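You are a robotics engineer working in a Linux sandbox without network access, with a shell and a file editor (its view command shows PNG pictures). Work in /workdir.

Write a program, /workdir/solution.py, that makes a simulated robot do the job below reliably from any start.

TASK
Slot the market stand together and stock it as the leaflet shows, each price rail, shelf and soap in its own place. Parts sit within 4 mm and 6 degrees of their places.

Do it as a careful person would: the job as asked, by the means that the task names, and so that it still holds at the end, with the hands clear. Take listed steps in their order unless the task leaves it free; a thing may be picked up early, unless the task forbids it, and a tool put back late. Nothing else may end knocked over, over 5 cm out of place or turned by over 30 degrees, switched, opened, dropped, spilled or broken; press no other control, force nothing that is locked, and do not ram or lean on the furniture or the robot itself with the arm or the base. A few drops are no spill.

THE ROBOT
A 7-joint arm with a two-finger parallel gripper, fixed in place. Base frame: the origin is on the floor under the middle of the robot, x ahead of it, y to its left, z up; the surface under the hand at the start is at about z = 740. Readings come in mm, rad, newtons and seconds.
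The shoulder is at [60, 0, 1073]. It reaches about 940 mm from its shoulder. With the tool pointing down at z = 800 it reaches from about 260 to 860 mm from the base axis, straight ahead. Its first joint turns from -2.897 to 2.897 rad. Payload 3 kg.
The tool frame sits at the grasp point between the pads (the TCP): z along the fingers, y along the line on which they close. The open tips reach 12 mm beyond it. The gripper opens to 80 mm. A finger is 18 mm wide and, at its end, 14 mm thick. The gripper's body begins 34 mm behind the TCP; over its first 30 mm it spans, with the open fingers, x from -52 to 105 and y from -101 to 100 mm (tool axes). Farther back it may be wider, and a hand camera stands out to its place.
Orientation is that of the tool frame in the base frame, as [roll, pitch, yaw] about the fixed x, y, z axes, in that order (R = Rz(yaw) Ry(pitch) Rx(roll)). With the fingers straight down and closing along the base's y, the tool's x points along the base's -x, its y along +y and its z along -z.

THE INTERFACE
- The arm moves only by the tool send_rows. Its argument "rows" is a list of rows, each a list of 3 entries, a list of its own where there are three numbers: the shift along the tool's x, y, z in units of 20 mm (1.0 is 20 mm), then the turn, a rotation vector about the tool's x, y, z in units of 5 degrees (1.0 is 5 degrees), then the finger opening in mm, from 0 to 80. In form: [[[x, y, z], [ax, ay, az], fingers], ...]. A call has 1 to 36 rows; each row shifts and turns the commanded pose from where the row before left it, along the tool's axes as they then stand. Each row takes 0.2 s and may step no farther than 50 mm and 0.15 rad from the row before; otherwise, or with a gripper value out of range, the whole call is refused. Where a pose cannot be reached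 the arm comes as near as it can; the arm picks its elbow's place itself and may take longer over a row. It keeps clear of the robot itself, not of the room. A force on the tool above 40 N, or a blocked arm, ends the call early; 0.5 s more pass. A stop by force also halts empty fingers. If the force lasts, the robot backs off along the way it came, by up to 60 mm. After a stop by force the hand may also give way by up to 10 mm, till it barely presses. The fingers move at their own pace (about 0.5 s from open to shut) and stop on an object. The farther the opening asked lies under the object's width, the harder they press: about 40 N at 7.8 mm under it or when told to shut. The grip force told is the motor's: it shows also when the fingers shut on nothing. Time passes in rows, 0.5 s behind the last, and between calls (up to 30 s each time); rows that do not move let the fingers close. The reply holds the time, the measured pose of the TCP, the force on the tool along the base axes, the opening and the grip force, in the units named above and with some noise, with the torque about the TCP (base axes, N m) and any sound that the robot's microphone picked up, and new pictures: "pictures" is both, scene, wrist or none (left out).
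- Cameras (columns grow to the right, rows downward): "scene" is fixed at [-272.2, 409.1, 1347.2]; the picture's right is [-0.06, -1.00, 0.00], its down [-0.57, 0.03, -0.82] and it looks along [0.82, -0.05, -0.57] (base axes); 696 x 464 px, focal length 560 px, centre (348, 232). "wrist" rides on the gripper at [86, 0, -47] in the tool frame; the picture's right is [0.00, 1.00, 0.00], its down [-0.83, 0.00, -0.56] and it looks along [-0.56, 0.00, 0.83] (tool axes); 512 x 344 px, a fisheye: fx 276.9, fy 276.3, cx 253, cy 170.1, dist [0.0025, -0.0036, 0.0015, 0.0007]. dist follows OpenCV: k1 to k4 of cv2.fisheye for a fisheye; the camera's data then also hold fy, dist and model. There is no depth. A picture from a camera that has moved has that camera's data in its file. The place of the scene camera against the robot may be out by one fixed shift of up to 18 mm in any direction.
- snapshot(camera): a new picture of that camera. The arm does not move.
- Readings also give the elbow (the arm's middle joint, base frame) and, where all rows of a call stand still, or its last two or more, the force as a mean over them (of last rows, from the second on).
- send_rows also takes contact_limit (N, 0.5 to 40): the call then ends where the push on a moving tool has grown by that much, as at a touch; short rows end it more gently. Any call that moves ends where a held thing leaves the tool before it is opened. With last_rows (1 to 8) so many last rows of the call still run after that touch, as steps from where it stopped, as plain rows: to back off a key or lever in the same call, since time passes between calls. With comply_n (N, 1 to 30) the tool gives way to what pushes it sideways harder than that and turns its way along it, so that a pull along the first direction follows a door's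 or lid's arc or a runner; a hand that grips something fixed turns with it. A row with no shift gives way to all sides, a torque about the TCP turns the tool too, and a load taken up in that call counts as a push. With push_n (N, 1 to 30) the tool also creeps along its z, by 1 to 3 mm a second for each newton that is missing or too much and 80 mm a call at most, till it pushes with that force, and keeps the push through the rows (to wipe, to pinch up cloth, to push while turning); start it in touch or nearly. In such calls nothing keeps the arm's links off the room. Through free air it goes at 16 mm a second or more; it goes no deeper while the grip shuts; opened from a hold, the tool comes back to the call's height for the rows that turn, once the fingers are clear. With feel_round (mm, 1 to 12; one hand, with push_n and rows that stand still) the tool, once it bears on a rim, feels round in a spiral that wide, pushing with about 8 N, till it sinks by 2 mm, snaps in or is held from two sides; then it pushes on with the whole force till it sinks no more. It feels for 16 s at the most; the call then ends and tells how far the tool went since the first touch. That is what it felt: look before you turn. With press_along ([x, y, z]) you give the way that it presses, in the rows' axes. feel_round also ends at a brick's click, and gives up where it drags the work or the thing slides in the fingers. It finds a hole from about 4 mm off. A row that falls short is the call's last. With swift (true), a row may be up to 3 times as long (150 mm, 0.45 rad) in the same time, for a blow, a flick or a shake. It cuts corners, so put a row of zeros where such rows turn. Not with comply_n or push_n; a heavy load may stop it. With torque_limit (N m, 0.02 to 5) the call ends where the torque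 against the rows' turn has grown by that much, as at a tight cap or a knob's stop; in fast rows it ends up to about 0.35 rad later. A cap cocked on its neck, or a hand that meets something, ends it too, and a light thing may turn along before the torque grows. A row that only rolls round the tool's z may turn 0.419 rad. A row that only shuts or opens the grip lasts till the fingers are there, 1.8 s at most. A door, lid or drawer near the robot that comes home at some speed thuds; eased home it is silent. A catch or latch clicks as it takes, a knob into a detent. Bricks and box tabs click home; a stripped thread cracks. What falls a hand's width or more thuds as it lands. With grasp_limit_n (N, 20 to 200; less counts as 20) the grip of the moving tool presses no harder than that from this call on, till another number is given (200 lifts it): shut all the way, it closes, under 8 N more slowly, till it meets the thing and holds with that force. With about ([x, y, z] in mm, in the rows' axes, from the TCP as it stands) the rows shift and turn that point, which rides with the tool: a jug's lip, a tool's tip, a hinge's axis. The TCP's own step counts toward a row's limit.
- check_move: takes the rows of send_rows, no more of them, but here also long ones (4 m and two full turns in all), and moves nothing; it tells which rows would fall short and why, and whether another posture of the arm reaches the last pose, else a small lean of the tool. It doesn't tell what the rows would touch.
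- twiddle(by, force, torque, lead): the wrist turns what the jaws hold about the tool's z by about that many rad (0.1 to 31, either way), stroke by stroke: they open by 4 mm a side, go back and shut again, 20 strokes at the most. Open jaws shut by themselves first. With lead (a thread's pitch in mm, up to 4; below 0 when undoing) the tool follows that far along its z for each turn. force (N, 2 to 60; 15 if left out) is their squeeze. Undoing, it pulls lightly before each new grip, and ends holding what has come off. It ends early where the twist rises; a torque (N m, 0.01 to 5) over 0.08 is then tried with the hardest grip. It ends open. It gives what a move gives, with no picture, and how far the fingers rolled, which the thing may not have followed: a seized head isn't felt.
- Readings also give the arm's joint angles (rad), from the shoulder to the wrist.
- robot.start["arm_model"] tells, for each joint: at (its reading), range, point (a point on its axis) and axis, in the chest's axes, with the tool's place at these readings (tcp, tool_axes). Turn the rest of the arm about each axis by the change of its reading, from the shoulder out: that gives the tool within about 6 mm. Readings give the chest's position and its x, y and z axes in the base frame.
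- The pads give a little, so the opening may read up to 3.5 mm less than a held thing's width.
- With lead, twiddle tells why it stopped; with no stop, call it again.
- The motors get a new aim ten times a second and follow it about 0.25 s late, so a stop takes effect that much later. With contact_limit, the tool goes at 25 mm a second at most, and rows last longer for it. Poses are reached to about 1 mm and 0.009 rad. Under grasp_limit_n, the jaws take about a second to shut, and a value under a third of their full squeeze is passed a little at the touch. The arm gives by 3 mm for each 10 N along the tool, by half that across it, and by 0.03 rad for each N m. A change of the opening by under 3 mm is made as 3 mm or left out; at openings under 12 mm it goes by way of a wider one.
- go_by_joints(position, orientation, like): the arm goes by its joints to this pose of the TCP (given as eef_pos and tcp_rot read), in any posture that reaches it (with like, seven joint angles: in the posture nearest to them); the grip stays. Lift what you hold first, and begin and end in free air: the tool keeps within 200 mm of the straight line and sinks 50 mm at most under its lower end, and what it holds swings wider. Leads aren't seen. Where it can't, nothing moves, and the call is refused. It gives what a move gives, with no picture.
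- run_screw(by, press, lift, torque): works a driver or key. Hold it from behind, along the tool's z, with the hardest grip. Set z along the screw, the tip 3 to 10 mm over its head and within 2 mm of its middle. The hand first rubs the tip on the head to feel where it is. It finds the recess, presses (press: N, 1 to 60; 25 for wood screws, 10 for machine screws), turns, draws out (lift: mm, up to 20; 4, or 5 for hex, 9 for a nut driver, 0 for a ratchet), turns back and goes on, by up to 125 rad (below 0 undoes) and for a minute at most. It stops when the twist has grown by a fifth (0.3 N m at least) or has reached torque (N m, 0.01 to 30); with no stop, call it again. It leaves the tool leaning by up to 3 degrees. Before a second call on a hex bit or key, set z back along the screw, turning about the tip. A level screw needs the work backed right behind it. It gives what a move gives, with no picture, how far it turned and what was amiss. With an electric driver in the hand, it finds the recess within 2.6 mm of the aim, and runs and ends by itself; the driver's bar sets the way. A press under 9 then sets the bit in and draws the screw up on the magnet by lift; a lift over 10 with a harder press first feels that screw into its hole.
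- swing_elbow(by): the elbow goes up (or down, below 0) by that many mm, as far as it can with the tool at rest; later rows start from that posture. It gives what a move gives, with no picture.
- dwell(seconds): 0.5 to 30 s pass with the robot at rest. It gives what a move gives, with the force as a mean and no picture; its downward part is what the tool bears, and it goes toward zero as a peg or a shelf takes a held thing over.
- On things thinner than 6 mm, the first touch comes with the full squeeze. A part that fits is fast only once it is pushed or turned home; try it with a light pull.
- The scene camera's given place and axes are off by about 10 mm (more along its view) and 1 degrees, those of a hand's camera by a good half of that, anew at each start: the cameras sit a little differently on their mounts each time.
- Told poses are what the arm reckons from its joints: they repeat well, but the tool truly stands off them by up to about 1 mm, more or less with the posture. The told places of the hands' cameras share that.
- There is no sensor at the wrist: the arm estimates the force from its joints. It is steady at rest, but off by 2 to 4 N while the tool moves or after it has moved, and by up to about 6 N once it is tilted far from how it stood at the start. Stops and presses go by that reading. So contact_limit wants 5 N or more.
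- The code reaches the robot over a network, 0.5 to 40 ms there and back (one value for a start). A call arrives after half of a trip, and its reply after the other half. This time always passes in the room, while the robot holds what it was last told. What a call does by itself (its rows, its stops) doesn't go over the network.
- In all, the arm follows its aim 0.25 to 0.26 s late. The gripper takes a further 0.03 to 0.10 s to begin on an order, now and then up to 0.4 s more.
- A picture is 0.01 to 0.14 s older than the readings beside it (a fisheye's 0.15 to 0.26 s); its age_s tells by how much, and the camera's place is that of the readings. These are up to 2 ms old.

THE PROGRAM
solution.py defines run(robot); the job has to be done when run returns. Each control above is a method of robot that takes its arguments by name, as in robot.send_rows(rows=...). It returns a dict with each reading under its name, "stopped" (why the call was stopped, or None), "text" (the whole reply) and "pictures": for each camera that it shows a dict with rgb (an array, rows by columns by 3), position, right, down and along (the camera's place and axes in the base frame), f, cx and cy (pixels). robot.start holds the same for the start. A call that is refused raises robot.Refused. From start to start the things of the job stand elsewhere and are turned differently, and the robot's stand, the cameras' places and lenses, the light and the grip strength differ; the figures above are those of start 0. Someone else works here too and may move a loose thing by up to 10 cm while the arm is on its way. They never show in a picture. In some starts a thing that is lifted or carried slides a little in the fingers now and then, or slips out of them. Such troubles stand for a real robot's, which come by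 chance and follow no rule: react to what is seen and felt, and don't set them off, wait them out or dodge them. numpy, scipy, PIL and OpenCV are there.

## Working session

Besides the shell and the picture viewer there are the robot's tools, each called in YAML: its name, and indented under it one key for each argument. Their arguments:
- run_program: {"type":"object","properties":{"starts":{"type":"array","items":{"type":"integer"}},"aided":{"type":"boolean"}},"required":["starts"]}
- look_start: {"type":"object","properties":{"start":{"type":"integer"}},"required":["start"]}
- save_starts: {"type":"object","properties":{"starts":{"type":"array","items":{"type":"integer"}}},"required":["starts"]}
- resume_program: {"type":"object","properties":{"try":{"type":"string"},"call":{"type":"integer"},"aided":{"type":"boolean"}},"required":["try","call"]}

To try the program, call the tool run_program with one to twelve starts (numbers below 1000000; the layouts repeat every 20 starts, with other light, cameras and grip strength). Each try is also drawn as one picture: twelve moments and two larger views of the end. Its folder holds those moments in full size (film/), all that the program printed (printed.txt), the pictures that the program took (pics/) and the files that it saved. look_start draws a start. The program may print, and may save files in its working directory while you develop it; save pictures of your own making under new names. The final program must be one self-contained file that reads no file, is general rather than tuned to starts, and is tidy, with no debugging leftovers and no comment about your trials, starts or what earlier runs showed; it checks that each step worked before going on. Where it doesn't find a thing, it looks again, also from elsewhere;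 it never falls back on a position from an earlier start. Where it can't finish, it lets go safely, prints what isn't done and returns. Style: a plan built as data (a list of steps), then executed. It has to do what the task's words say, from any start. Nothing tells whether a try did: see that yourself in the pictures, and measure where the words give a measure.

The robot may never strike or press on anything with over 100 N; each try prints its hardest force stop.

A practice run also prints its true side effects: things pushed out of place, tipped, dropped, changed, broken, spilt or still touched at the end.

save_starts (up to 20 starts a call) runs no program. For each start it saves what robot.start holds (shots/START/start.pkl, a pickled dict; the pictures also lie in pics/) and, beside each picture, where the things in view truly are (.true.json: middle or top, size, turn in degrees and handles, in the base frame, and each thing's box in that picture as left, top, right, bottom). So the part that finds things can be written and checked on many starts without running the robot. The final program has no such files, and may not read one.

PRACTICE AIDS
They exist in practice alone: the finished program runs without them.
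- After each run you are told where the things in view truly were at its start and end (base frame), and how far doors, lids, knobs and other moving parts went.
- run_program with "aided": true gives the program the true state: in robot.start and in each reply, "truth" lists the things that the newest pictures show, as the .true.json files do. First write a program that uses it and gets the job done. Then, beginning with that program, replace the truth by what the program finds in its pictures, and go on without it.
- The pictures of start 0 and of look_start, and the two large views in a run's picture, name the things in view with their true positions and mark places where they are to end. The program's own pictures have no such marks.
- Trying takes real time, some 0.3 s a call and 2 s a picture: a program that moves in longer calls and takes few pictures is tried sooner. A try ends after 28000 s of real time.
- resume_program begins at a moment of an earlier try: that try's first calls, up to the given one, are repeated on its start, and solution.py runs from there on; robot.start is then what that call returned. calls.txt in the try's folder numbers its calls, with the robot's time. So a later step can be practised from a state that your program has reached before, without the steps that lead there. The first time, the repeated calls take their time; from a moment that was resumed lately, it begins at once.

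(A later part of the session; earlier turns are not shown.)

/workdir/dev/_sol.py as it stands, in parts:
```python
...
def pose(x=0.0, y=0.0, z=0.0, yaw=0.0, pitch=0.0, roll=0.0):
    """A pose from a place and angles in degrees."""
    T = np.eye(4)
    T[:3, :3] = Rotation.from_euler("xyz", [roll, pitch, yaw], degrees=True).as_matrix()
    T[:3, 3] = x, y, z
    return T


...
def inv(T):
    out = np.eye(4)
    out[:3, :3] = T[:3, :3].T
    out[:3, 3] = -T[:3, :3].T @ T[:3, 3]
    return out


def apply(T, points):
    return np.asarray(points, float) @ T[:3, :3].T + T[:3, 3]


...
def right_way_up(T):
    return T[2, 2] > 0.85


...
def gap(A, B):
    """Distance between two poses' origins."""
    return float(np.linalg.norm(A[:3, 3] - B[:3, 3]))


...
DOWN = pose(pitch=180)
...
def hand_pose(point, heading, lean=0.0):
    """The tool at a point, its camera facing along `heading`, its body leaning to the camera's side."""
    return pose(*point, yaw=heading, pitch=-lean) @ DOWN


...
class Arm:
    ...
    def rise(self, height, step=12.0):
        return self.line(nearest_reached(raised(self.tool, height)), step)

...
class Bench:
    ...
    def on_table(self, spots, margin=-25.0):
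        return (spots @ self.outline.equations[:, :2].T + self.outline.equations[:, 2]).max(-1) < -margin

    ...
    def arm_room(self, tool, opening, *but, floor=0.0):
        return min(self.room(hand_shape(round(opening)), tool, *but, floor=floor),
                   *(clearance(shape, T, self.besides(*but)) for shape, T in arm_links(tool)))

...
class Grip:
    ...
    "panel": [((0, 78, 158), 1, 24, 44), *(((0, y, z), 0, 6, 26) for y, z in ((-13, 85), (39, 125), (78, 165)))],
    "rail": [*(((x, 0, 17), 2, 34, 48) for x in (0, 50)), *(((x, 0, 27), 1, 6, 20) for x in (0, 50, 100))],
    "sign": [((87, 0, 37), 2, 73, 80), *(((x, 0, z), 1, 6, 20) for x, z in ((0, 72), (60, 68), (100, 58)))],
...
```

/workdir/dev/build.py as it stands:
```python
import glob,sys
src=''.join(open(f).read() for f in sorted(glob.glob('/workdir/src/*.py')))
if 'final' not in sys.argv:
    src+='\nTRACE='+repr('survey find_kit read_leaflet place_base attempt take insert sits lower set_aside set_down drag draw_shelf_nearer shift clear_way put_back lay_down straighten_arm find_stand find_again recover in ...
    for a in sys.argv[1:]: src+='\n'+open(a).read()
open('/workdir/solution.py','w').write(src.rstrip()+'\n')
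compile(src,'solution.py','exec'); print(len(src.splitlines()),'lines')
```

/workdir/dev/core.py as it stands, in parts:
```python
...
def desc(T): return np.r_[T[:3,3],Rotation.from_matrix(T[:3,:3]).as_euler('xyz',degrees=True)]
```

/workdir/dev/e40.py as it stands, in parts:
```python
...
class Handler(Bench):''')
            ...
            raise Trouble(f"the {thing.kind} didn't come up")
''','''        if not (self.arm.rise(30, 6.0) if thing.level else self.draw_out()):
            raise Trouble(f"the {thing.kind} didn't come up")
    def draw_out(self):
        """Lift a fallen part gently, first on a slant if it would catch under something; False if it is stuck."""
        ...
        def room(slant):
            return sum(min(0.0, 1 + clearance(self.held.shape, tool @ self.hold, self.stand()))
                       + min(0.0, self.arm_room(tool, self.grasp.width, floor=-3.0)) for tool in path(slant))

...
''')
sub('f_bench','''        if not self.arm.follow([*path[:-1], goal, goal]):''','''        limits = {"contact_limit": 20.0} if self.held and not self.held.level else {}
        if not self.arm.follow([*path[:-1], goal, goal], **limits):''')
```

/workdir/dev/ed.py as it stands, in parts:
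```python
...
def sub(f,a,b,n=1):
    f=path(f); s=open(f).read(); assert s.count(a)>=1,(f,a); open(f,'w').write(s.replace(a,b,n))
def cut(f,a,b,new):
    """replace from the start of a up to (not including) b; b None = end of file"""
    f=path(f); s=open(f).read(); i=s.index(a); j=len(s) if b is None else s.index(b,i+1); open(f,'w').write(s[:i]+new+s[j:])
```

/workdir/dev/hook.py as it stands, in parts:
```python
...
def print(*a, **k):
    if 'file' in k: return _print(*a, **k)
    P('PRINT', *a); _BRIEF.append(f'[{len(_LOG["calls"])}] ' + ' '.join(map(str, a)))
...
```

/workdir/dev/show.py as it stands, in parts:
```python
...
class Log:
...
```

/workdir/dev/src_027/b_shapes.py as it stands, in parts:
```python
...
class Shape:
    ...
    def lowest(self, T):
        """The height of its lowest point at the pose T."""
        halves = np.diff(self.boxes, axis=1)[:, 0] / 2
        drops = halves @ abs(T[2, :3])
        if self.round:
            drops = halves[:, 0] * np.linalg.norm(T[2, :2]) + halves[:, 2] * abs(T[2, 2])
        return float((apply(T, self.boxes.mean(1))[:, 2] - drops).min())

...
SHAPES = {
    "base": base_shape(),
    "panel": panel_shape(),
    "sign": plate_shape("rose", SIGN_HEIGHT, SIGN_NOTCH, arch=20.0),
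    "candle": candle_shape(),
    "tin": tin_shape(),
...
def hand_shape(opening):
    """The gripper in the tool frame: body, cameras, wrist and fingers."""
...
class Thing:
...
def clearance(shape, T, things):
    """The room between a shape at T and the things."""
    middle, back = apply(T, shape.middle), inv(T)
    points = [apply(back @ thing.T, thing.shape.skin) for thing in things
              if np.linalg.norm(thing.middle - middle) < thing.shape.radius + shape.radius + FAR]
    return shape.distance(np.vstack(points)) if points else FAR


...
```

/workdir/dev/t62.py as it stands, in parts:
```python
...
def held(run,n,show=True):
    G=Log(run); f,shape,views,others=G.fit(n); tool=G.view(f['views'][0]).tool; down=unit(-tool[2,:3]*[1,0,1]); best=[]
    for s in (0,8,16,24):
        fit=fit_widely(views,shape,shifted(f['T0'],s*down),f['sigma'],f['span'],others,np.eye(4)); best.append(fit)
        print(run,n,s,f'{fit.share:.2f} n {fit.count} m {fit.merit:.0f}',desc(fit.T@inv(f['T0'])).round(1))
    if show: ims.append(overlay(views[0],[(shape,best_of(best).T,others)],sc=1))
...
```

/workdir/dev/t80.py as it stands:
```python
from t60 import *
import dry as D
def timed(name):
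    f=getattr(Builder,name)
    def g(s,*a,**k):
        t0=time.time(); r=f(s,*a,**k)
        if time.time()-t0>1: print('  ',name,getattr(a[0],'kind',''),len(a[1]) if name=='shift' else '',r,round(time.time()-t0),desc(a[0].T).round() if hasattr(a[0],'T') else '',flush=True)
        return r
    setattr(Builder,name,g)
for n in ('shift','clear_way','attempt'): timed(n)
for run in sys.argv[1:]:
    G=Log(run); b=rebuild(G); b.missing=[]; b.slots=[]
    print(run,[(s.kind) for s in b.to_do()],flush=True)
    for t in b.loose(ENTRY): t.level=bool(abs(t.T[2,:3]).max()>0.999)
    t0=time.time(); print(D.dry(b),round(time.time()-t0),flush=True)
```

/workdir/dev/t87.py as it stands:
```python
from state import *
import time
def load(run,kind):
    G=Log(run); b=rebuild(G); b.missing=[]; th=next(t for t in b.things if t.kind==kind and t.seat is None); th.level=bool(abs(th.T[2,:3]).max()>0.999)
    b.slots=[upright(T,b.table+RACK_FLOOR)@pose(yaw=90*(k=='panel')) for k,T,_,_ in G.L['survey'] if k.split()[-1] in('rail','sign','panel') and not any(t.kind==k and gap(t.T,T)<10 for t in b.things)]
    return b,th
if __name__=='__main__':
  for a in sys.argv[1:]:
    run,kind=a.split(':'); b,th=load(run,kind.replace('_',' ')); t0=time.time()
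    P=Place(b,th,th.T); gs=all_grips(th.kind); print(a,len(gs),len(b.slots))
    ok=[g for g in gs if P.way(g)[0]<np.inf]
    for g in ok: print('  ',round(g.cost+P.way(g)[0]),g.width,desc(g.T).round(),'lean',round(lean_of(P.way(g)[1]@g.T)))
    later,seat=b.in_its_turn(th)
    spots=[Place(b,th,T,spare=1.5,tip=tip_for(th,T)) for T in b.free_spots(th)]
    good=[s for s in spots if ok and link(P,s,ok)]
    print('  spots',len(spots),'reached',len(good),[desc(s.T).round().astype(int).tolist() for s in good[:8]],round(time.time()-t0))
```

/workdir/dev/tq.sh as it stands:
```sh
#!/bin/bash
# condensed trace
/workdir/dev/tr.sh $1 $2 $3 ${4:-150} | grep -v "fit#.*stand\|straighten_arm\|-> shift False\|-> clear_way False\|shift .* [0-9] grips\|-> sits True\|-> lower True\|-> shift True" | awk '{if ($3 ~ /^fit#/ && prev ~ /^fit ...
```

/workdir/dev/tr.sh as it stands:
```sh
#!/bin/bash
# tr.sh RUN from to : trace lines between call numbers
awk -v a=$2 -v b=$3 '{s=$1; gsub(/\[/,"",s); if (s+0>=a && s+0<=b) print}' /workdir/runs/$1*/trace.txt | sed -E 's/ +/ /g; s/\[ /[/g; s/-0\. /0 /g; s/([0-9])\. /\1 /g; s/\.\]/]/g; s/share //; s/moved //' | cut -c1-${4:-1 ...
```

```bash
cd /workdir/dev; python - <<'E'
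s=open('e40.py').read()
s=s.replace('''if not (self.arm.rise(30, 6.0) if thing.level else self.draw_out()):''','''if not (self.arm.rise(30, 6.0) if thing.level and right_way_up(thing.T) else self.draw_out()):''')
s=s.replace('''min(0.0, self.arm_room(tool, self.grasp.width, floor=-3.0)) for tool''','''min(0.0, 2 + self.arm_room(tool, self.grasp.width, floor=-3.0)) for tool''')
s=s.replace('''if self.held and not self.held.level else {}''','''if self.held and self.grasp.least < 0 else {}      # a pinch is unsure''')
s+='''
# plates
sub('i_job',"""        if thing.family in ("rail", "sign"):
""","""        if thing.family in ("rail", "sign"):
            spots += [slot for slot in self.slots if gap(slot, self.panel_rack.T) > 60]
""")
sub('i_job',"""        cost += 200 * ~self.on_table(spots[:, :2], 70)
""","""        cost += 200 * ~self.on_table(spots[:, :2], 70)
        if not right_way_up(rest):
            cost -= 2 * cKDTree(points[points[:, 2] > self.table + 15, :2]).query(spots[:, :2])[0].clip(max=110)
""")
sub('g_grips','''+"'''"+'''"rail": [*(((x, 0, 17), 2, 34, 48) for x in (0, 50)),'''+"'''"+''','''+"'''"+'''"rail": [*(((x, 0, 17), 2, 34, 48) for x in (0, 50, 85, 102)),'''+"'''"+''')
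cut('g_grips','            T = frame @ hand_pose((0, 0, max(0.0','    if kind == "candle shelf":\\n        grips +=',"""            above_table = max(0.0, shape.lowest(inv(frame)) + 0.8 - tips[:, 2].min())
            for lift, cost in [(above_table, 11), (2.0, 8)] if above_table > 6 else [(above_table, 8)]:
                T = frame @ hand_pose((0, 0, lift), 0, lean)
                if shape.round or all(clearance(hand_shape(wide), T, part) > least
                                      for wide, least in ((opening, -1), (100, 2.5))):
                    lever = np.linalg.norm(point - shape.middle)
                    grips.append(Grip(T, width, opening, cost + abs(lean) / 15 + lever / 20, -0.5))
""")
'''
open('e40.py','w').write(s)
E
cp -r ../src src_039; python e40.py && cd .. && python dev/build.py && cd dev && grep -n "def sign_shape" -A16 ../src/b_shapes.py && time python t87.py 027_start121:tin_rail 2>&1 | tail -20; grep -h "Not done" ../runs/027_start12[13]/printed.txt ../runs/027_start116/printed.txt | cut -c1-120
```

```text
2438 lines
[463] Not done: soap rail (middle slots), candle rail (top slots), tin shelf (lowest tabs), soap shelf (middle tabs), ca
[448] Not done: candle rail (top slots), tin shelf (lowest tabs), soap shelf (middle tabs), candle shelf (top tabs), sig
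[779] Not done: sign (posts), candle (pocket 1 of the top shelf), candle (pocket 2 of the top shelf), green soap (pocket
```

```bash
cd /workdir/dev; grep -n '"sign"' -A14 ../src/b_shapes.py | head -50; time timeout 500 python t87.py 027_start121:soap_rail 027_start123:candle_rail 027_start116:sign 2>&1 | tail -50 | cut -c1-330
```

```text
298:    "sign": plate_shape("rose", SIGN_HEIGHT, SIGN_NOTCH, arch=20.0),
299-    "candle": candle_shape(),
300-    "tin": tin_shape(),
301-    "blot": blot_shape(),
302-    "leaflet": leaflet_shape(),
303-    "panel pair": panel_pair_shape(),
304-    **{f"{ware} rail": plate_shape(colour, RAIL_HEIGHT, RAIL_HEIGHT / 2) for ware, colour in RAIL_COLOUR.items()},
305-    **{f"{ware} shelf": shelf_shape(ware) for ware in POCKETS},
306-    **{f"{colour} soap": soap_shape(colour) for colour in SOAPS},
307-}
308-
309-
310-@cache
311-def hand_shape(opening):
312-    """The gripper in the tool frame: body, cameras, wrist and fingers."""
   22 34 [50. 13. 17. 90.  0. 45.] lean 45
   21 34 [50. 13. 17. 90.  0. 30.] lean 38
   21 34 [50. 12. 17. 90.  0. 15.] lean 35
   20 34 [50. 10. 17. 90.  0.  0.] lean 38
   20 34 [ 50.  12.  17.  90.   0. -15.] lean 45
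   23 34 [ 50.  12.  17.  90.   0. -22.] lean 49
   24 34 [ 50.  13.  17.  90.   0. -30.] lean 55
   19 34 [  85.  -12.   17.   90.    0. -165.] lean 35
   18 34 [  85.   -2.   17.   90.    0. -165.] lean 35
   18 34 [ 85. -10.  17.  90.   0. 180.] lean 38
   16 34 [ 85.  -2.  17.  90.   0. 180.] lean 38
   19 34 [ 85. -12.  17.  90.   0. 165.] lean 45
   18 34 [ 85.  -2.  17.  90.   0. 165.] lean 45
   22 34 [85. 13. 17. 90.  0. 45.] lean 45
   21 34 [85. 13. 17. 90.  0. 30.] lean 38
   20 34 [85. 12. 17. 90.  0. 15.] lean 35
   19 34 [85. 10. 17. 90.  0.  0.] lean 38
   20 34 [ 85.  12.  17.  90.   0. -15.] lean 45
   22 34 [102. -12.  17.  90.   0. 165.] lean 45
   23 34 [102.  13.  17.  90.   0.  45.] lean 45
   22 34 [102.  13.  17.  90.   0.  30.] lean 38
   21 34 [102.  12.  17.  90.   0.  15.] lean 35
   20 34 [102.  10.  17.  90.   0.   0.] lean 38
   21 34 [102.  12.  17.  90.   0. -15.] lean 45
   24 34 [102.  12.  17.  90.   0. -22.] lean 49
  spots 160 reached 11 [[621, 356, 856, -52, 90, 0], [642, 383, 856, 52, -90, 0], [682, 351, 856, 52, -90, 0], [699, 182, 856, -39, -90, 0], [619, 162, 856, -39, -90, 0], [580, 194, 856, -39, -90, 0], [658, 131, 856, -39, -90, 0], [679, 157, 856, -39, -90, 0]] 3
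027_start116:sign 131 6
   20 73 [ 87.   0.  37. -90.   0.  38.] lean 29
   19 73 [  87.  -13.   37.   90.    0. -150.] lean 22
   16 73 [  87.   -2.   37.   90.    0. -150.] lean 22
   18 73 [  87.  -12.   37.   90.    0. -165.] lean 9
   15 73 [  87.   -2.   37.   90.    0. -165.] lean 9
   17 73 [ 87. -10.  37.  90.   0. 180.] lean 10
   14 73 [ 87.  -2.  37.  90.   0. 180.] lean 10
   18 73 [ 87. -12.  37.  90.   0. 165.] lean 24
   16 73 [ 87.  -2.  37.  90.   0. 165.] lean 24
   31 73 [ 87. -13.  37. -90.   0. -45.] lean 54
   20 73 [ 87. -13.  37. -90.   0. -30.] lean 39
   18 73 [ 87.  -2.  37. -90.   0. -30.] lean 39
   18 73 [ 87. -12.  37. -90.   0. -15.] lean 24
   15 73 [ 87.  -2.  37. -90.   0. -15.] lean 24
   17 73 [ 87. -10.  37. -90.   0.   0.] lean 10
   14 73 [ 87.  -2.  37. -90.   0.   0.] lean 10
   18 73 [ 87. -12.  37. -90.   0.  15.] lean 9
   15 73 [ 87.  -2.  37. -90.   0.  15.] lean 9
   19 73 [ 87. -12.  37. -90.   0.  22.] lean 15
   16 73 [ 87.  -2.  37. -90.   0.  22.] lean 15
   19 73 [ 87. -13.  37. -90.   0.  30.] lean 22
   16 73 [ 87.  -2.  37. -90.   0.  30.] lean 22
  spots 127 reached 13 [[814, 185, 857, -41, 90, 0], [848, 145, 857, -41, 90, 0], [871, 30, 857, -53, -90, 0], [840, 70, 857, -53, -90, 0], [901, -9, 857, -53, -90, 0], [818, -9, 857, -52, -90, 0], [788, 30, 857, -52, -90, 0], [849, -49, 857, -52, -90, 0]] 3
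real	0m10.024s
user	0m9.176s
sys	0m1.426s
```

```bash
cd /workdir/dev; cat dry.py; sed -i 's/b.missing=\[\]; b.slots=\[\]/b.missing=[]; b.slots=[upright(T,b.table+RACK_FLOOR)@pose(yaw=90*(k=="panel")) for k,T,_,_ in G.L["survey"] if k.split()[-1] in("rail","sign","panel") and not any(t.kind==k and gap(t.T,T)<10 for t in b.things)]/' t80.py; (timeout 550 python t80.py 027_start121 027_start116 > /tmp/a.txt 2>&1 &  timeout 550 python t80.py 027_start123 027_start115 > /tmp/b.txt 2>&1; wait); cut -c1-900 /tmp/a.txt /tmp/b.txt
```

```text
"""Dry run of the planner on the surveyed state of logged runs: python dry.py RUN..."""
from state import *
import time
def dry(b,verbose=False):
    log=[]
    def take(thing,move):
        thing.T=move.start
        if thing.level and b.in_slot(thing.shape,thing.T): b.slots.append(upright(thing.T,b.table+RACK_FLOOR)@pose(yaw=90*(thing.kind=='panel')))
        b._t=thing; b._m=move
    def tag(m): 
        lean=np.degrees(np.arccos(-(m.start@m.grip.T)[2,2])); return f"{b._t.kind}({m.cost:.0f},L{lean:.0f},r{np.linalg.norm(m.start[:2,3]-SHOULDER[:2]):.0f})"
    def set_down(spot):
        b._t.T=b._m.rest; b._t.level=spot[2,2]>.99 or not b.in_slot(b._t.shape,spot); log.append('ASIDE '+tag(b._m)+str(desc(spot).round()))
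    def insert(step,seat):
        log.append(b._t.kind[:1]+b._t.family[:2]+str(int(b._m.grip.T[2,3]))+("" if b._m.cost<28 and b._m.grip.least>0 else tag(b._m)))
    b.take=take; b.set_down=set_down; b.insert=insert; b.check=lambda *a:None; b.look_at=lambda *a:None
    b.find_again=lambda t:log.append("FIND")
    b.measure=lambda *a:True; b.measure_stand=lambda *a:True; b.find_kit=lambda *a:None
    b.drag=lambda t,tip,o,d:log.append(f'DRAG {t.kind} {d}')
    for i in range(40):
        if not b.to_do(): break
        try: b.attempt(b.to_do()[0])
        except Trouble as e: log.append(f'FAIL {e}'); break
    return log
if __name__=='__main__':
  for run in sys.argv[1:]:
    G=Log(run); b=rebuild(G,'survey'); b.missing=[]; t0=time.time()
    log=dry(b); print(run,f'{time.time()-t0:.0f}s left',len(b.to_do()),' | '.join(log),flush=True)
027_start121 ['soap rail', 'candle rail', 'tin shelf', 'soap shelf', 'candle shelf', 'sign', 'candle', 'candle', 'green soap', 'pink soap', 'blue soap', 'tin', 'tin', 'tin']
/workdir/dev/_sol.py:2121: UserWarning: Gimbal lock detected. Setting third angle to zero since it is not possible to uniquely determine all angles.
  self.set_down(move.end)
/workdir/dev/_sol.py:2239: UserWarning: Gimbal lock detected. Setting third angle to zero since it is not possible to uniquely determine all angles.
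  if seat_free and self.shift(thing, grips) or self.clear_way(thing, part.T, grips):
   shift soap rail 327 True 5 [690. 262. 857.  51. -90.   0.]
   attempt soap rail  None 6 
   shift soap rail 327 True 3 [663. 111. 745.   0.   0. -45.]
   attempt soap rail  None 4 
   attempt candle  None 2 
   attempt candle  None 1 
   attempt tin  None 2 
   attempt tin  None 1 
['ASIDE soap rail(36,L45,r634)[690. 262. 857.  51. -90.   0.]', 'ASIDE soap rail(21,L45,r683)[663. 111. 745.   0.   0. -45.]', 'sra24', 'cra24', 'tsh17', 'ssh17', 'csh14', 'ssi57', 'cca27', 'cca27', 'gso30', 'pso40', 'bso40', 'tti20', 'tti20', 'tti20'] 19
027_start116 ['sign', 'candle', 'candle', 'green soap', 'pink soap', 'blue soap', 'tin', 'tin', 'tin']
   shift sign 131 True 3 [871.  30. 857. -53. -90.   0.]
   attempt sign  None 3 
   attempt candle  None 2 
   attempt candle  None 1 
   attempt tin  None 2 
   attempt tin  None 1 
['ASIDE sign(22,L22,r500)[871.  30. 857. -53. -90.   0.]', 'ssi72', 'cca27', 'cca27', 'gso40', 'pso40', 'bso40', 'tti20', 'tti20', 'tti20'] 11
027_start123 ['candle rail', 'tin shelf', 'soap shelf', 'candle shelf', 'sign', 'candle', 'candle', 'green soap', 'pink soap', 'blue soap', 'tin', 'tin', 'tin']
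/workdir/dev/_sol.py:2121: UserWarning: Gimbal lock detected. Setting third angle to zero since it is not possible to uniquely determine all angles.
  self.set_down(move.end)
/workdir/dev/_sol.py:2239: UserWarning: Gimbal lock detected. Setting third angle to zero since it is not possible to uniquely determine all angles.
  if seat_free and self.shift(thing, grips) or self.clear_way(thing, part.T, grips):
   shift candle rail 327 True 4 [699. 182. 856. -39. -90.   0.]
   attempt candle rail  None 5 
   shift candle rail 327 True 2 [647. 224. 744.   0.   0. -39.]
   attempt candle rail  None 3 
   attempt candle  None 2 
   attempt candle  None 1 
   attempt tin  None 2 
   attempt tin  None 1 
['ASIDE candle rail(27,L45,r645)[ 699.  182.  856. -141.   90.    0.]', 'FIND', 'ASIDE candle rail(21,L60,r665)[647. 224. 744.   0.   0. 141.]', 'cra24', 'tsh17', 'ssh17', 'csh14', 'ssi58', 'cca27', 'cca27', 'gso30', 'pso40', 'bso40', 'tti20', 'tti20', 'tti20'] 18
027_start115 ['tin']
   shift tin 254 True 37 [341. 431. 760.  90.   0.  20.]
   attempt tin  None 41 
   attempt tin  None 5 
['ASIDE tin(23,L23,r541)[344. 426. 765. 139.  70.  67.]', 'FIND', 'tti20tin(26,L45,r514)'] 46
```

```bash
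cd /workdir/dev; for r in 121 123 116 115; do tail -1 ../runs/027_start$r/calls.txt; done; python - <<'E'
from state import *
for r,k in (('121','soap rail'),('123','candle rail'),('116','sign'),('115','tin')):
    G=Log('027_start'+r); print(r,[desc(T).round() for kk,T,s,_ in G.L['things'] if kk==k and s is None])
E
```

```text
463 870.1 s send_rows
448 952.6 s send_rows
779 1359.5 s send_rows
1162 2165.0 s send_rows
121 [array([588., 350., 764.,  90.,  -0.,  82.])]
123 [array([535., 436., 815., -54., -12.,  56.])]
116 [array([ 478.,  273.,  762.,  -84.,   -9., -179.])]
115 [array([ 391.,  427.,  764., -180.,   -0.,   28.])]
```

```bash
cd /workdir/dev; python mkresume.py 027_start121 'soap rail' 588 350 5 && cd .. && python dev/build.py dev/resume.py
```

```text
2459 lines
```

resume_program:
  try: "027_start121"
  call: 463

```text
start 121: the program ran to its end; ended at 1626 s after 410 calls; force stops 0; side effects: none; picture: runs/028_start121/film.png
truly, at the start (base frame, mm): stand base middle [557.0, 427.0, 750.0], turned -126.0 degrees; stepped side panel middle [711.0, 289.0, 839.0], turned -39.0 degrees; stepped side panel middle [751.0, 256.0, 839.0], turned -39.0 degrees; price rail middle [616.0, 65.0, 761.0], turned -45.0 degrees; price rail middle [640.0, 88.0, 761.0], turned -45.0 degrees; price rail middle [593.0, 41.0, 761.0], turned -45.0 degrees; arched sign middle [663.0, 111.0, 784.0], turned -45.0 degrees; tin shelf middle [321.0, 562.0, 758.0], turned -39.0 degrees; soap shelf middle [371.0, 624.0, 758.0], turned -39.0 degrees; candle shelf middle [271.0, 500.0, 758.0], turned -39.0 degrees; balm tin middle [131.0, 515.0, 751.0], turned -102.0 degrees; guest soap middle [253.0, 348.0, 763.0], turned -53.0 degrees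; balm tin middle [468.0, 258.0, 751.0], turned -133.0 degrees; guest soap middle [437.0, 189.0, 763.0], turned -174.0 degrees; balm tin middle [195.0, 658.0, 751.0], turned -34.0 degrees; guest soap middle [377.0, 294.0, 763.0], turned -49.0 degrees
truly, at the end (base frame, mm): stand base middle [557.0, 427.0, 750.0], turned -126.0 degrees; stepped side panel middle [501.0, 349.0, 840.0], turned -126.0 degrees; stepped side panel middle [614.0, 505.0, 840.0], turned -126.0 degrees; price rail middle [492.0, 475.0, 779.0], turned 54.0 degrees; price rail middle [534.0, 444.0, 819.0], turned -126.0 degrees; price rail middle [576.0, 414.0, 859.0], turned -126.0 degrees; arched sign middle [813.0, 274.0, 758.0], turned -132.0 degrees; tin shelf middle [321.0, 562.0, 758.0], turned -39.0 degrees; soap shelf middle [371.0, 624.0, 758.0], turned -39.0 degrees; candle shelf middle [271.0, 500.0, 758.0], turned -39.0 degrees; balm tin middle [131.0, 515.0, 751.0], turned -102.0 degrees; guest soap middle [253.0, 348.0, 763.0], turned -53.0 degrees; balm tin middle [468.0, 258.0, 751.0], turned -133.0 degrees; guest soap middle [437.0, 189.0, 763.0], turned -174.0 degrees; balm tin middle [195.0, 658.0, 751.0], turned -34.0 degrees; guest soap middle [377.0, 294.0, 763.0], turned -49.0 degrees
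[86] soap rail: the fingers missed the soap rail
[124] soap rail: the soap rail isn't where it was
[150] soap rail: the sign isn't where it was
[254] soap rail: the fingers missed the soap rail
[292] soap rail: the soap rail isn't where it was
st recent call last):
  File "solution.py", line 2432, in run
    try: _run(_Proxy(robot))
         ~~~~^^^^^^^^^^^^^^^
  File "solution.py", line 2459, in _run
    b.carry_out(); b.withdraw()
    ~~~~~~~~~~~^^
  File "solution.py", line 2300, in carry_out
    self.attempt(step)
    ~~~~~~~~~~~~^^^^^^
  File "solution.py", line 2454, in attempt
    if b.plan.index(step)>=_S['until']: raise SystemError('until')
                                        ^^
done 5/17 calls 410 pics 77 real 722s cpu 122s mem 1193
```

```bash
cd /workdir/dev; ./tq.sh 028_start121 0 345 170 | grep -v "attempt\|recover\|clear_way\|shift" | cut -c1-150
```

```text
[0  find_again soap rail
[13  fit#0 soap rail [v0,v1,v2] 0.77 n 666 [0 0 0 -0.1 -0.2 0.1]
[22  fit#3 soap rail [v3,v4,v5] 0.79 n 555 [0.4 0.8 0.6 -10.7 0 0.1]
[22  take soap rail 35.2 grip[102 -13 17 90 0 45] [588.4 349.7 764.2 -90 0.1 -97.8]->[690.4 262.5 857.3 44.7 -89.9 6.2]
[27  fit#6 soap rail [v3,v4,v5,v6] 0.81 n 591 [0 -0.1 0 0 0 0 ]
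[30  fit#7 soap rail [v3,v4,v5,v6,v7] 0.81 n 686 [-0.1 0 -0.1 0 0 0 ]
[32  feel free end-goal [0 -0.1 0.4] F [1.1, 0.6, 0.6]
[38  grip (0, 200) -> 32.6 37.9 F [0.6, 1.6, 0.2]
[39  feel free end-goal [-0.2 -0.5 -0.1] F [-0.6, -0.1, -0.8]
[40  feel free end-goal [-0.3 0.1 0.1] F [0.3, -0.1, -0.9]
[40  set_down [690.4 262.5 857.3 44.7 -89.9 6.2]
[45  fit#8 soap rail HELD [v8,v9] 0.75 n 286 [1.5 0.3 5 -0.3 -1.4 0.3]
[46  feel free end-goal [0 0 0.4] F [0.8, 0.0, 0.8]
[49  fit#9 soap rail HELD [v10,v11] 0.88 n 338 [0.5 0 0 0 -0.3 0 ]
[49  lower [690.4 262.5 857.3 44.7 -89.9 6.2] 18.0
[54  feel TOUCH end-goal [0.6 0.3 3.8] F [0.3, -0.4, -0.2]
[59  take soap rail 20.7 grip[50 0 27 0 45 0] [691.1 262.6 857.2 51 -90 0 ]->[662.9 110.6 745.1 0 0 -45.1]
[72  fit#10 soap rail [v12,v13,v14] 0.83 n 505 [1.4 1 -0.1 -0.1 0 0.7]
[75  fit#11 soap rail [v12,v13,v14,v15] 0.83 n 622 [0 0 0 0 0 -0]
[77  feel free end-goal [-0.5 0.2 0.9] F [0.9, -1.1, -0.3]
[83  grip (0, 200) -> 0.0 30.0 F [1.2, 0.2, -0.6]
[86  PRINT soap rail: the fingers missed the soap rail
[87  take soap rail 26.8 grip[50 0 27 0 45 0] [689.3 262.9 857.1 -135.5 -89.9 -172.8]->[662.9 110.6 745.1 0 0 -45.1]
[102  fit#12 soap rail [v16,v17,v18] 0.24 n 142 [-12.9 3.9 1.6 0.7 -1.8 -1.7]
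[102  find_again soap rail
[115  fit#13 soap rail [v19,v20,v21] 0.93 n 727 [0.2 0 -0.1 -0.6 0.1 0 ]
[124  fit#16 soap rail [v22,v23,v24] 0.86 n 469 [0 0 -0.1 0.5 0 0 ]
[124  PRINT soap rail: the soap rail isn't where it was
[125  set_aside sign [hand,hand,hand,hand,arm,arm,arm,arm]
[125  take sign 3.2 grip[-37 0 57 0 0 0] [765.5 314.5 761 0 0 51.2]->[705 135 741 0 0 140]
[130  fit#20 sign [v25] 0.25 n 40 [-7.8 -13.3 0 0 0 -1.1]
[130  find_again sign
[141  fit#21 sign [v26,v27,v28] 0.94 n 816 [0 0 0 0 0 -0]
[150  fit#24 sign [v29,v30,v31] 0.93 n 834 [0 0 0 0 0 0]
[150  PRINT soap rail: the sign isn't where it was
[151  take soap rail 31.5 grip[102 12 17 90 0 -165] [767.6 339.5 763.6 90 0 -128.4]->[259.1 392 744 90 0 140 ]
[156  fit#27 soap rail [v32] 0.94 n 159 [-0.2 0.1 -0.3 0 0 0 ]
[159  fit#28 soap rail [v32,v33] 0.94 n 277 [-0.1 0 -0.3 0 0 0 ]
[161  feel free end-goal [-0.5 0.6 0.5] F [1.3, -1.3, 0.0]
[167  grip (0, 200) -> 32.5 37.7 F [3.0, -1.4, 3.4]
[168  feel free end-goal [0 -0.1 -1.8] F [2.0, -2.1, -1.6]
[169  feel free end-goal [0.5 -0.6 0.7] F [1.4, -1.7, -1.1]
[169  set_down [259.1 392 744 90 0 140 ]
[173  fit#29 soap rail HELD [v34,v35] 0.69 n 110 [-2.4 -1.4 -0.5 0 5.3 0.2]
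[174  feel free end-goal [0.6 0.2 -0.2] F [2.1, 0.0, -0.2]
[177  fit#33 soap rail HELD [v36,v37] 0.66 n 121 [0.6 -0.1 0 0 -0.2 0.1]
[177  lower [259.1 392 744 90 0 140 ] 4.0
[182  feel TOUCH end-goal [0.4 -0.1 2.1] F [0.4, -1.3, 1.2]
[187  take soap rail 29.5 grip[85 13 17 -90 0 -30] [259.6 392.1 744 90 0 140.3]->[722 301.3 857.2 44.7 -89.9 6.2]
[192  fit#37 soap rail [v38] 0.98 n 109 [0.4 0.3 -0.1 0 0 -0.7]
[195  fit#38 soap rail [v38,v39] 0.89 n 224 [0.4 0 -0.3 0 0 0 ]
[197  feel free end-goal [0.4 0.5 0 ] F [2.2, 0.2, -0.3]
[203  grip (0, 200) -> 32.2 38.3 F [1.9, 0.2, -0.2]
[204  feel free end-goal [0.7 -0.2 0.4] F [2.5, -0.6, -1.5]
[205  feel free end-goal [-0.8 0.2 0 ] F [2.7, -2.0, -2.0]
[205  set_down [722 301.3 857.2 44.7 -89.9 6.2]
[210  fit#39 soap rail HELD [v40,v41] 0.62 n 141 [-5 -1.1 1 0.1 1.4 -0.2]
[211  feel free end-goal [0.3 0.2 0 ] F [1.9, -1.9, -1.4]
[214  fit#43 soap rail HELD [v42,v43] 0.64 n 117 [-0.1 0.2 0.1 0 0 0 ]
[214  lower [722 301.3 857.2 44.7 -89.9 6.2] 18.0
[219  feel TOUCH end-goal [0.6 -0.8 6.6] F [1.9, -2.9, 0.7]
[220  ROUND [0.5 -1.6 -2.4] rot 0.5 17s
[225  take soap rail 20.8 grip[50 0 27 0 45 0] [723.4 299.1 857.2 50.8 -90 0 ]->[662.9 110.6 745.1 0 0 -45.1]
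[240  fit#47 soap rail [v44,v45,v46] 0.82 n 498 [3.4 -0.9 -0.1 -0.1 0.1 0 ]
[243  fit#48 soap rail [v44,v45,v46,v47] 0.81 n 628 [0.2 -0.1 0 0 -0.1 0.2]
[245  feel free end-goal [-0.3 0.4 -0.3] F [0.2, -0.3, 0.7]
[251  grip (0, 200) -> 0.0 29.6 F [-0.1, 0.3, -0.3]
[254  PRINT soap rail: the fingers missed the soap rail
[255  take soap rail 27.4 grip[50 0 27 0 45 0] [721.2 302.1 857.2 -166.9 -89.8 -142.1]->[662.9 110.6 745.1 0 0 -45.1]
[270  fit#49 soap rail [v48,v49,v50] 0.22 n 131 [-0.9 -4.5 -0.2 -0.9 -0.3 -2.1]
[270  find_again soap rail
[283  fit#50 soap rail [v51,v52,v53] 0.79 n 649 [0 0 0 0 0 -0]
[292  fit#53 soap rail [v54,v55,v56] 0.83 n 796 [0 0 0 0 0 0]
[292  PRINT soap rail: the soap rail isn't where it was
[293  take soap rail 17.0 grip[50 0 27 0 -15 180] [788.1 382.4 757.9 0.2 -8.6 -129.1]->[662.9 110.6 745.1 0 0 -45.1]
[298  fit#56 soap rail [v54,v55,v56,v57] 0.83 n 1027 [0.1 0 0 0 0.2 0 ]
[301  fit#57 soap rail [v54,v55,v56,v57,v58] 0.82 n 1212 [-0.1 0 0 0 -0.1 0 ]
[303  feel free end-goal [0.7 -0.9 0.1] F [1.7, -0.1, -0.1]
[309  grip (0, 200) -> 6.0 37.8 F [0.4, -0.3, -0.3]
[310  feel free end-goal [-0.3 -0.5 0.6] F [0.8, -0.3, -1.6]
[311  feel free end-goal [-0.5 -0.5 -0.7] F [1.0, -1.0, -1.7]
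[311  set_down [662.9 110.6 745.1 0 0 -45.1]
[315  fit#58 soap rail HELD [v59,v60] 0.77 n 235 [-1.4 0.6 0.3 0.1 -0.4 0.1]
[316  feel free end-goal [0 0.2 0 ] F [1.5, -0.3, 0.2]
[319  fit#59 soap rail HELD [v61,v62] 0.78 n 235 [-0.2 0.2 -0.4 0 -0.3 -0.2]
[319  lower [662.9 110.6 745.1 0 0 -45.1] 18.0
[324  feel TOUCH end-goal [-0.3 -0.7 14.4] F [1.3, -2.0, 1.6]
[325  ROUND [-0.6 -3.6 -10 ] rot 0.2 5s it sank and bears again, or is held from two sides;
[330  take soap rail 5.2 grip[-37 0 24 0 0 0] [661.8 106.5 745.1 0 0 134.8]->[533.5 444.1 803 0 0 54.1]
[335  fit#60 soap rail [v63] 0.82 n 116 [-0.2 -0.5 0 0 0 -0.3]
[338  fit#61 soap rail [v63,v64] 0.78 n 204 [0 0 0 0 0 0]
[340  feel free end-goal [-0.1 -0.3 0.6] F [1.5, -0.3, -0.4]
File  line 2432, in run
try: 
~~~~^^^^^^^^^^^^^^^ 
File  line 2459, in _run
b.carry_out(); 
~~~~~~~~~~~^^ 
File  line 2300, in carry_out
~~~~~~~~~~~~^^^^^^ 
if  raise SystemError('until')
^^^^^^^^^^^^^^^^^^^^^^^^^^ 
SystemError: 
 
```

```bash
cd /workdir/dev; python show.py 028_start121 s=1 c=4 f11 f48
```

```text
(no output)
```

View /workdir/v/show.png

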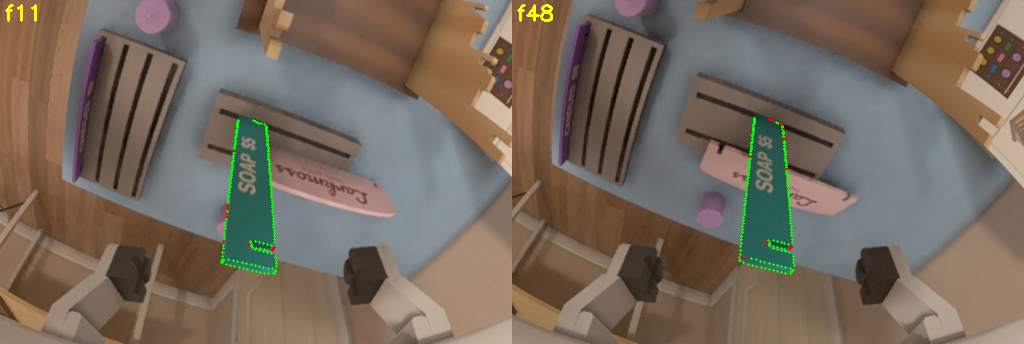

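```bash
cd /workdir/dev; python show.py 028_start121 s=1 c=4 v14 v15 v16 v47 v48; python - <<'E'
from state import *
G=Log('028_start121'); L=G.L; C=L['calls']
def tool(r): return pose(*r['eef_pos'],*np.degrees(r['tcp_rot'])[::-1])
for n,cs in ((11,range(70,87)),):
    T=L['fits'][n]['T']; print(desc(T).round(1))
    for c in cs:
        r=C[c][2]
        if 'eef_pos' in r: print(c+1,C[c][0],desc(inv(T)@tool(r)@DOWN).round(1),r['opening'],r['force'],r['text'][r['text'].find('heard'):][:20] if 'heard' in r['text'] else '')
E
```

```text
[ 689.3  262.9  857.1 -135.5  -89.9 -172.8]
71 send_rows [110.2  -0.6  86.7  -1.   45.3  -0.6] 19.6 [0.8, 0.5, 0.8] 
73 send_rows [73.  -0.2 49.6  0.4 44.9  0.2] 19.6 [1.6, 0.0, -0.6] 
74 send_rows [73.2 -0.2 49.5  0.4 44.9  0.2] 19.6 [1.3, 0.0, -0.8] 
76 send_rows [65.   0.3 42.7 -0.3 44.9 -0.3] 19.6 [0.2, -0.6, -0.5] 
77 send_rows [50.9  0.5 27.1 -0.3 45.3  0. ] 19.6 [0.9, -1.1, -0.3] 
78 send_rows [50.1 -0.6 26.9  0.4 44.9  0.2] 19.6 [0.3, -0.3, -0.8] 
79 send_rows [49.9  0.2 26.6 -0.3 44.9 -0.3] 19.6 [0.8, 0.2, -0.1] 
80 send_rows [50.  -0.1 26.6  0.3 45.4  0.1] 19.6 [0.8, -0.6, -0.2] 
81 send_rows [49.7  0.1 27.6  0.2 44.7  0.1] 19.6 [1.1, 0.2, -0.5] 
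82 send_rows [49.7  0.1 27.6  0.2 44.7  0.1] 0.0 [1.1, 0.2, -0.5] 
83 send_rows [49.7  0.1 27.6  0.2 44.7  0.1] 0.0 [1.2, 0.2, -0.6] 
84 send_rows [49.7  0.1 27.6  0.2 44.7  0.1] 20.0 [1.2, 0.2, -0.5] 
85 send_rows [49.7  0.1 27.6  0.2 44.7  0.1] 20.0 [1.2, 0.2, -0.6] 
86 send_rows [63.8 -0.  42.   0.2 44.7  0.1] 20.0 [0.8, 0.1, 0.0] 
87 send_rows [83.7 -0.1 41.4  0.2 44.7  0.1] 20.0 [-0.2, 0.5, -0.6] 
```

View /workdir/v/show.png

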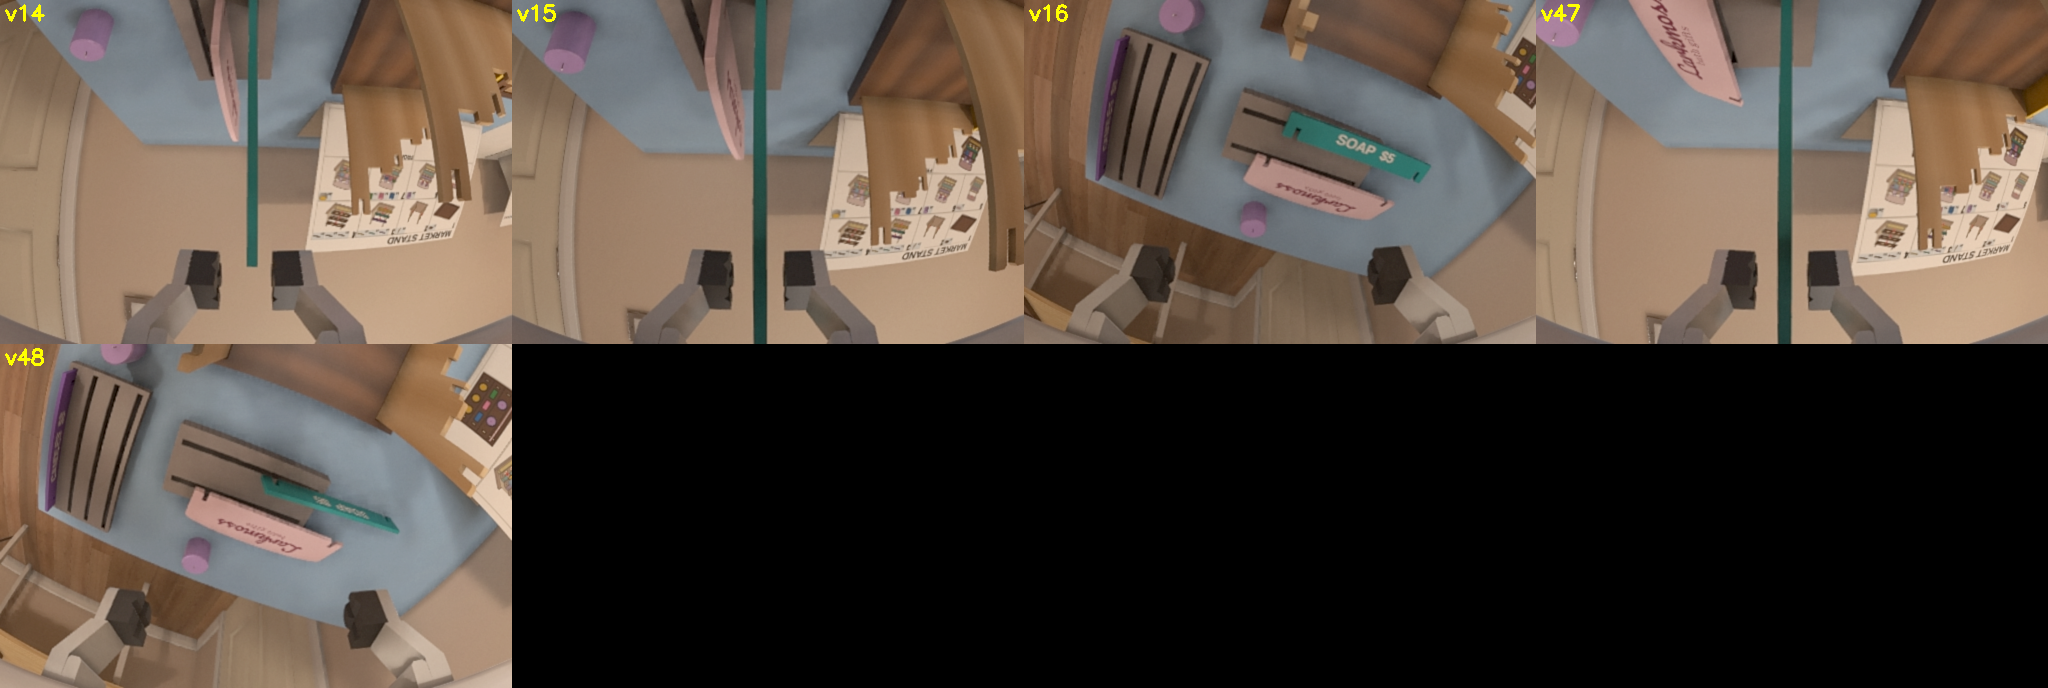

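```bash
cd /workdir/dev; sed -n '/^def hand_shape/,/^@dataclass/p' ../src/b_shapes.py; sed -n '/^def clearance/,/^def /p' ../src/b_shapes.py; python - <<'E'
from state import *
G=Log('028_start121'); L=G.L; C=L['calls']
def tool(r): return pose(*r['eef_pos'],*np.degrees(r['tcp_rot'])[::-1])
T=L['fits'][11]['T']; t=tool(C[80][2]); print(apply(inv(t)@T,[(112,0,34),(112,0,0),(-112,0,34),(90,0,34)]).round(1))
print(clearance(hand_shape(20),t,[Thing('r',SHAPES['soap rail'],T)]))
E
```

```text
def hand_shape(opening):
    """The gripper in the tool frame: body, cameras, wrist and fingers."""
    boxes = [[(-22, -101, -60), (22, 101, -34)], [(-32, -103, -125), (32, 103, -60)],
             [(-55, -48, -125), (-22, 48, -52)], [(68, -17, -75), (106, 17, -33)],
             [(32, -10, -125), (90, 10, -75)], [(-65, -65, -300), (65, 65, -125)]]
    for side in (-1, 1):
        for inner, outer, half, z0, z1 in ((0, 14, 9, -8, 12), (5, 20, 10, -15, -8), (8, 27, 11, -34, -15)):
            y0, y1 = sorted((side * (opening / 2 + inner), side * (opening / 2 + outer)))
            boxes.append([(-half, y0, z0), (half, y1, z1)])
    return Shape(boxes, NO_EDGES)


@dataclass(eq=False)
def clearance(shape, T, things):
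    """The room between a shape at T and the things."""
    middle, back = apply(T, shape.middle), inv(T)
    points = [apply(back @ thing.T, thing.shape.skin) for thing in things
              if np.linalg.norm(thing.middle - middle) < thing.shape.radius + shape.radius + FAR]
    return shape.distance(np.vstack(points)) if points else FAR


def overlap(shape, T, things):
[[-39.8  -0.1 -48.3]
 [-63.7  -0.2 -24.2]
 [119.5  -0.2 109.2]
 [-24.2  -0.1 -32.9]]
3.1508232966067355
```

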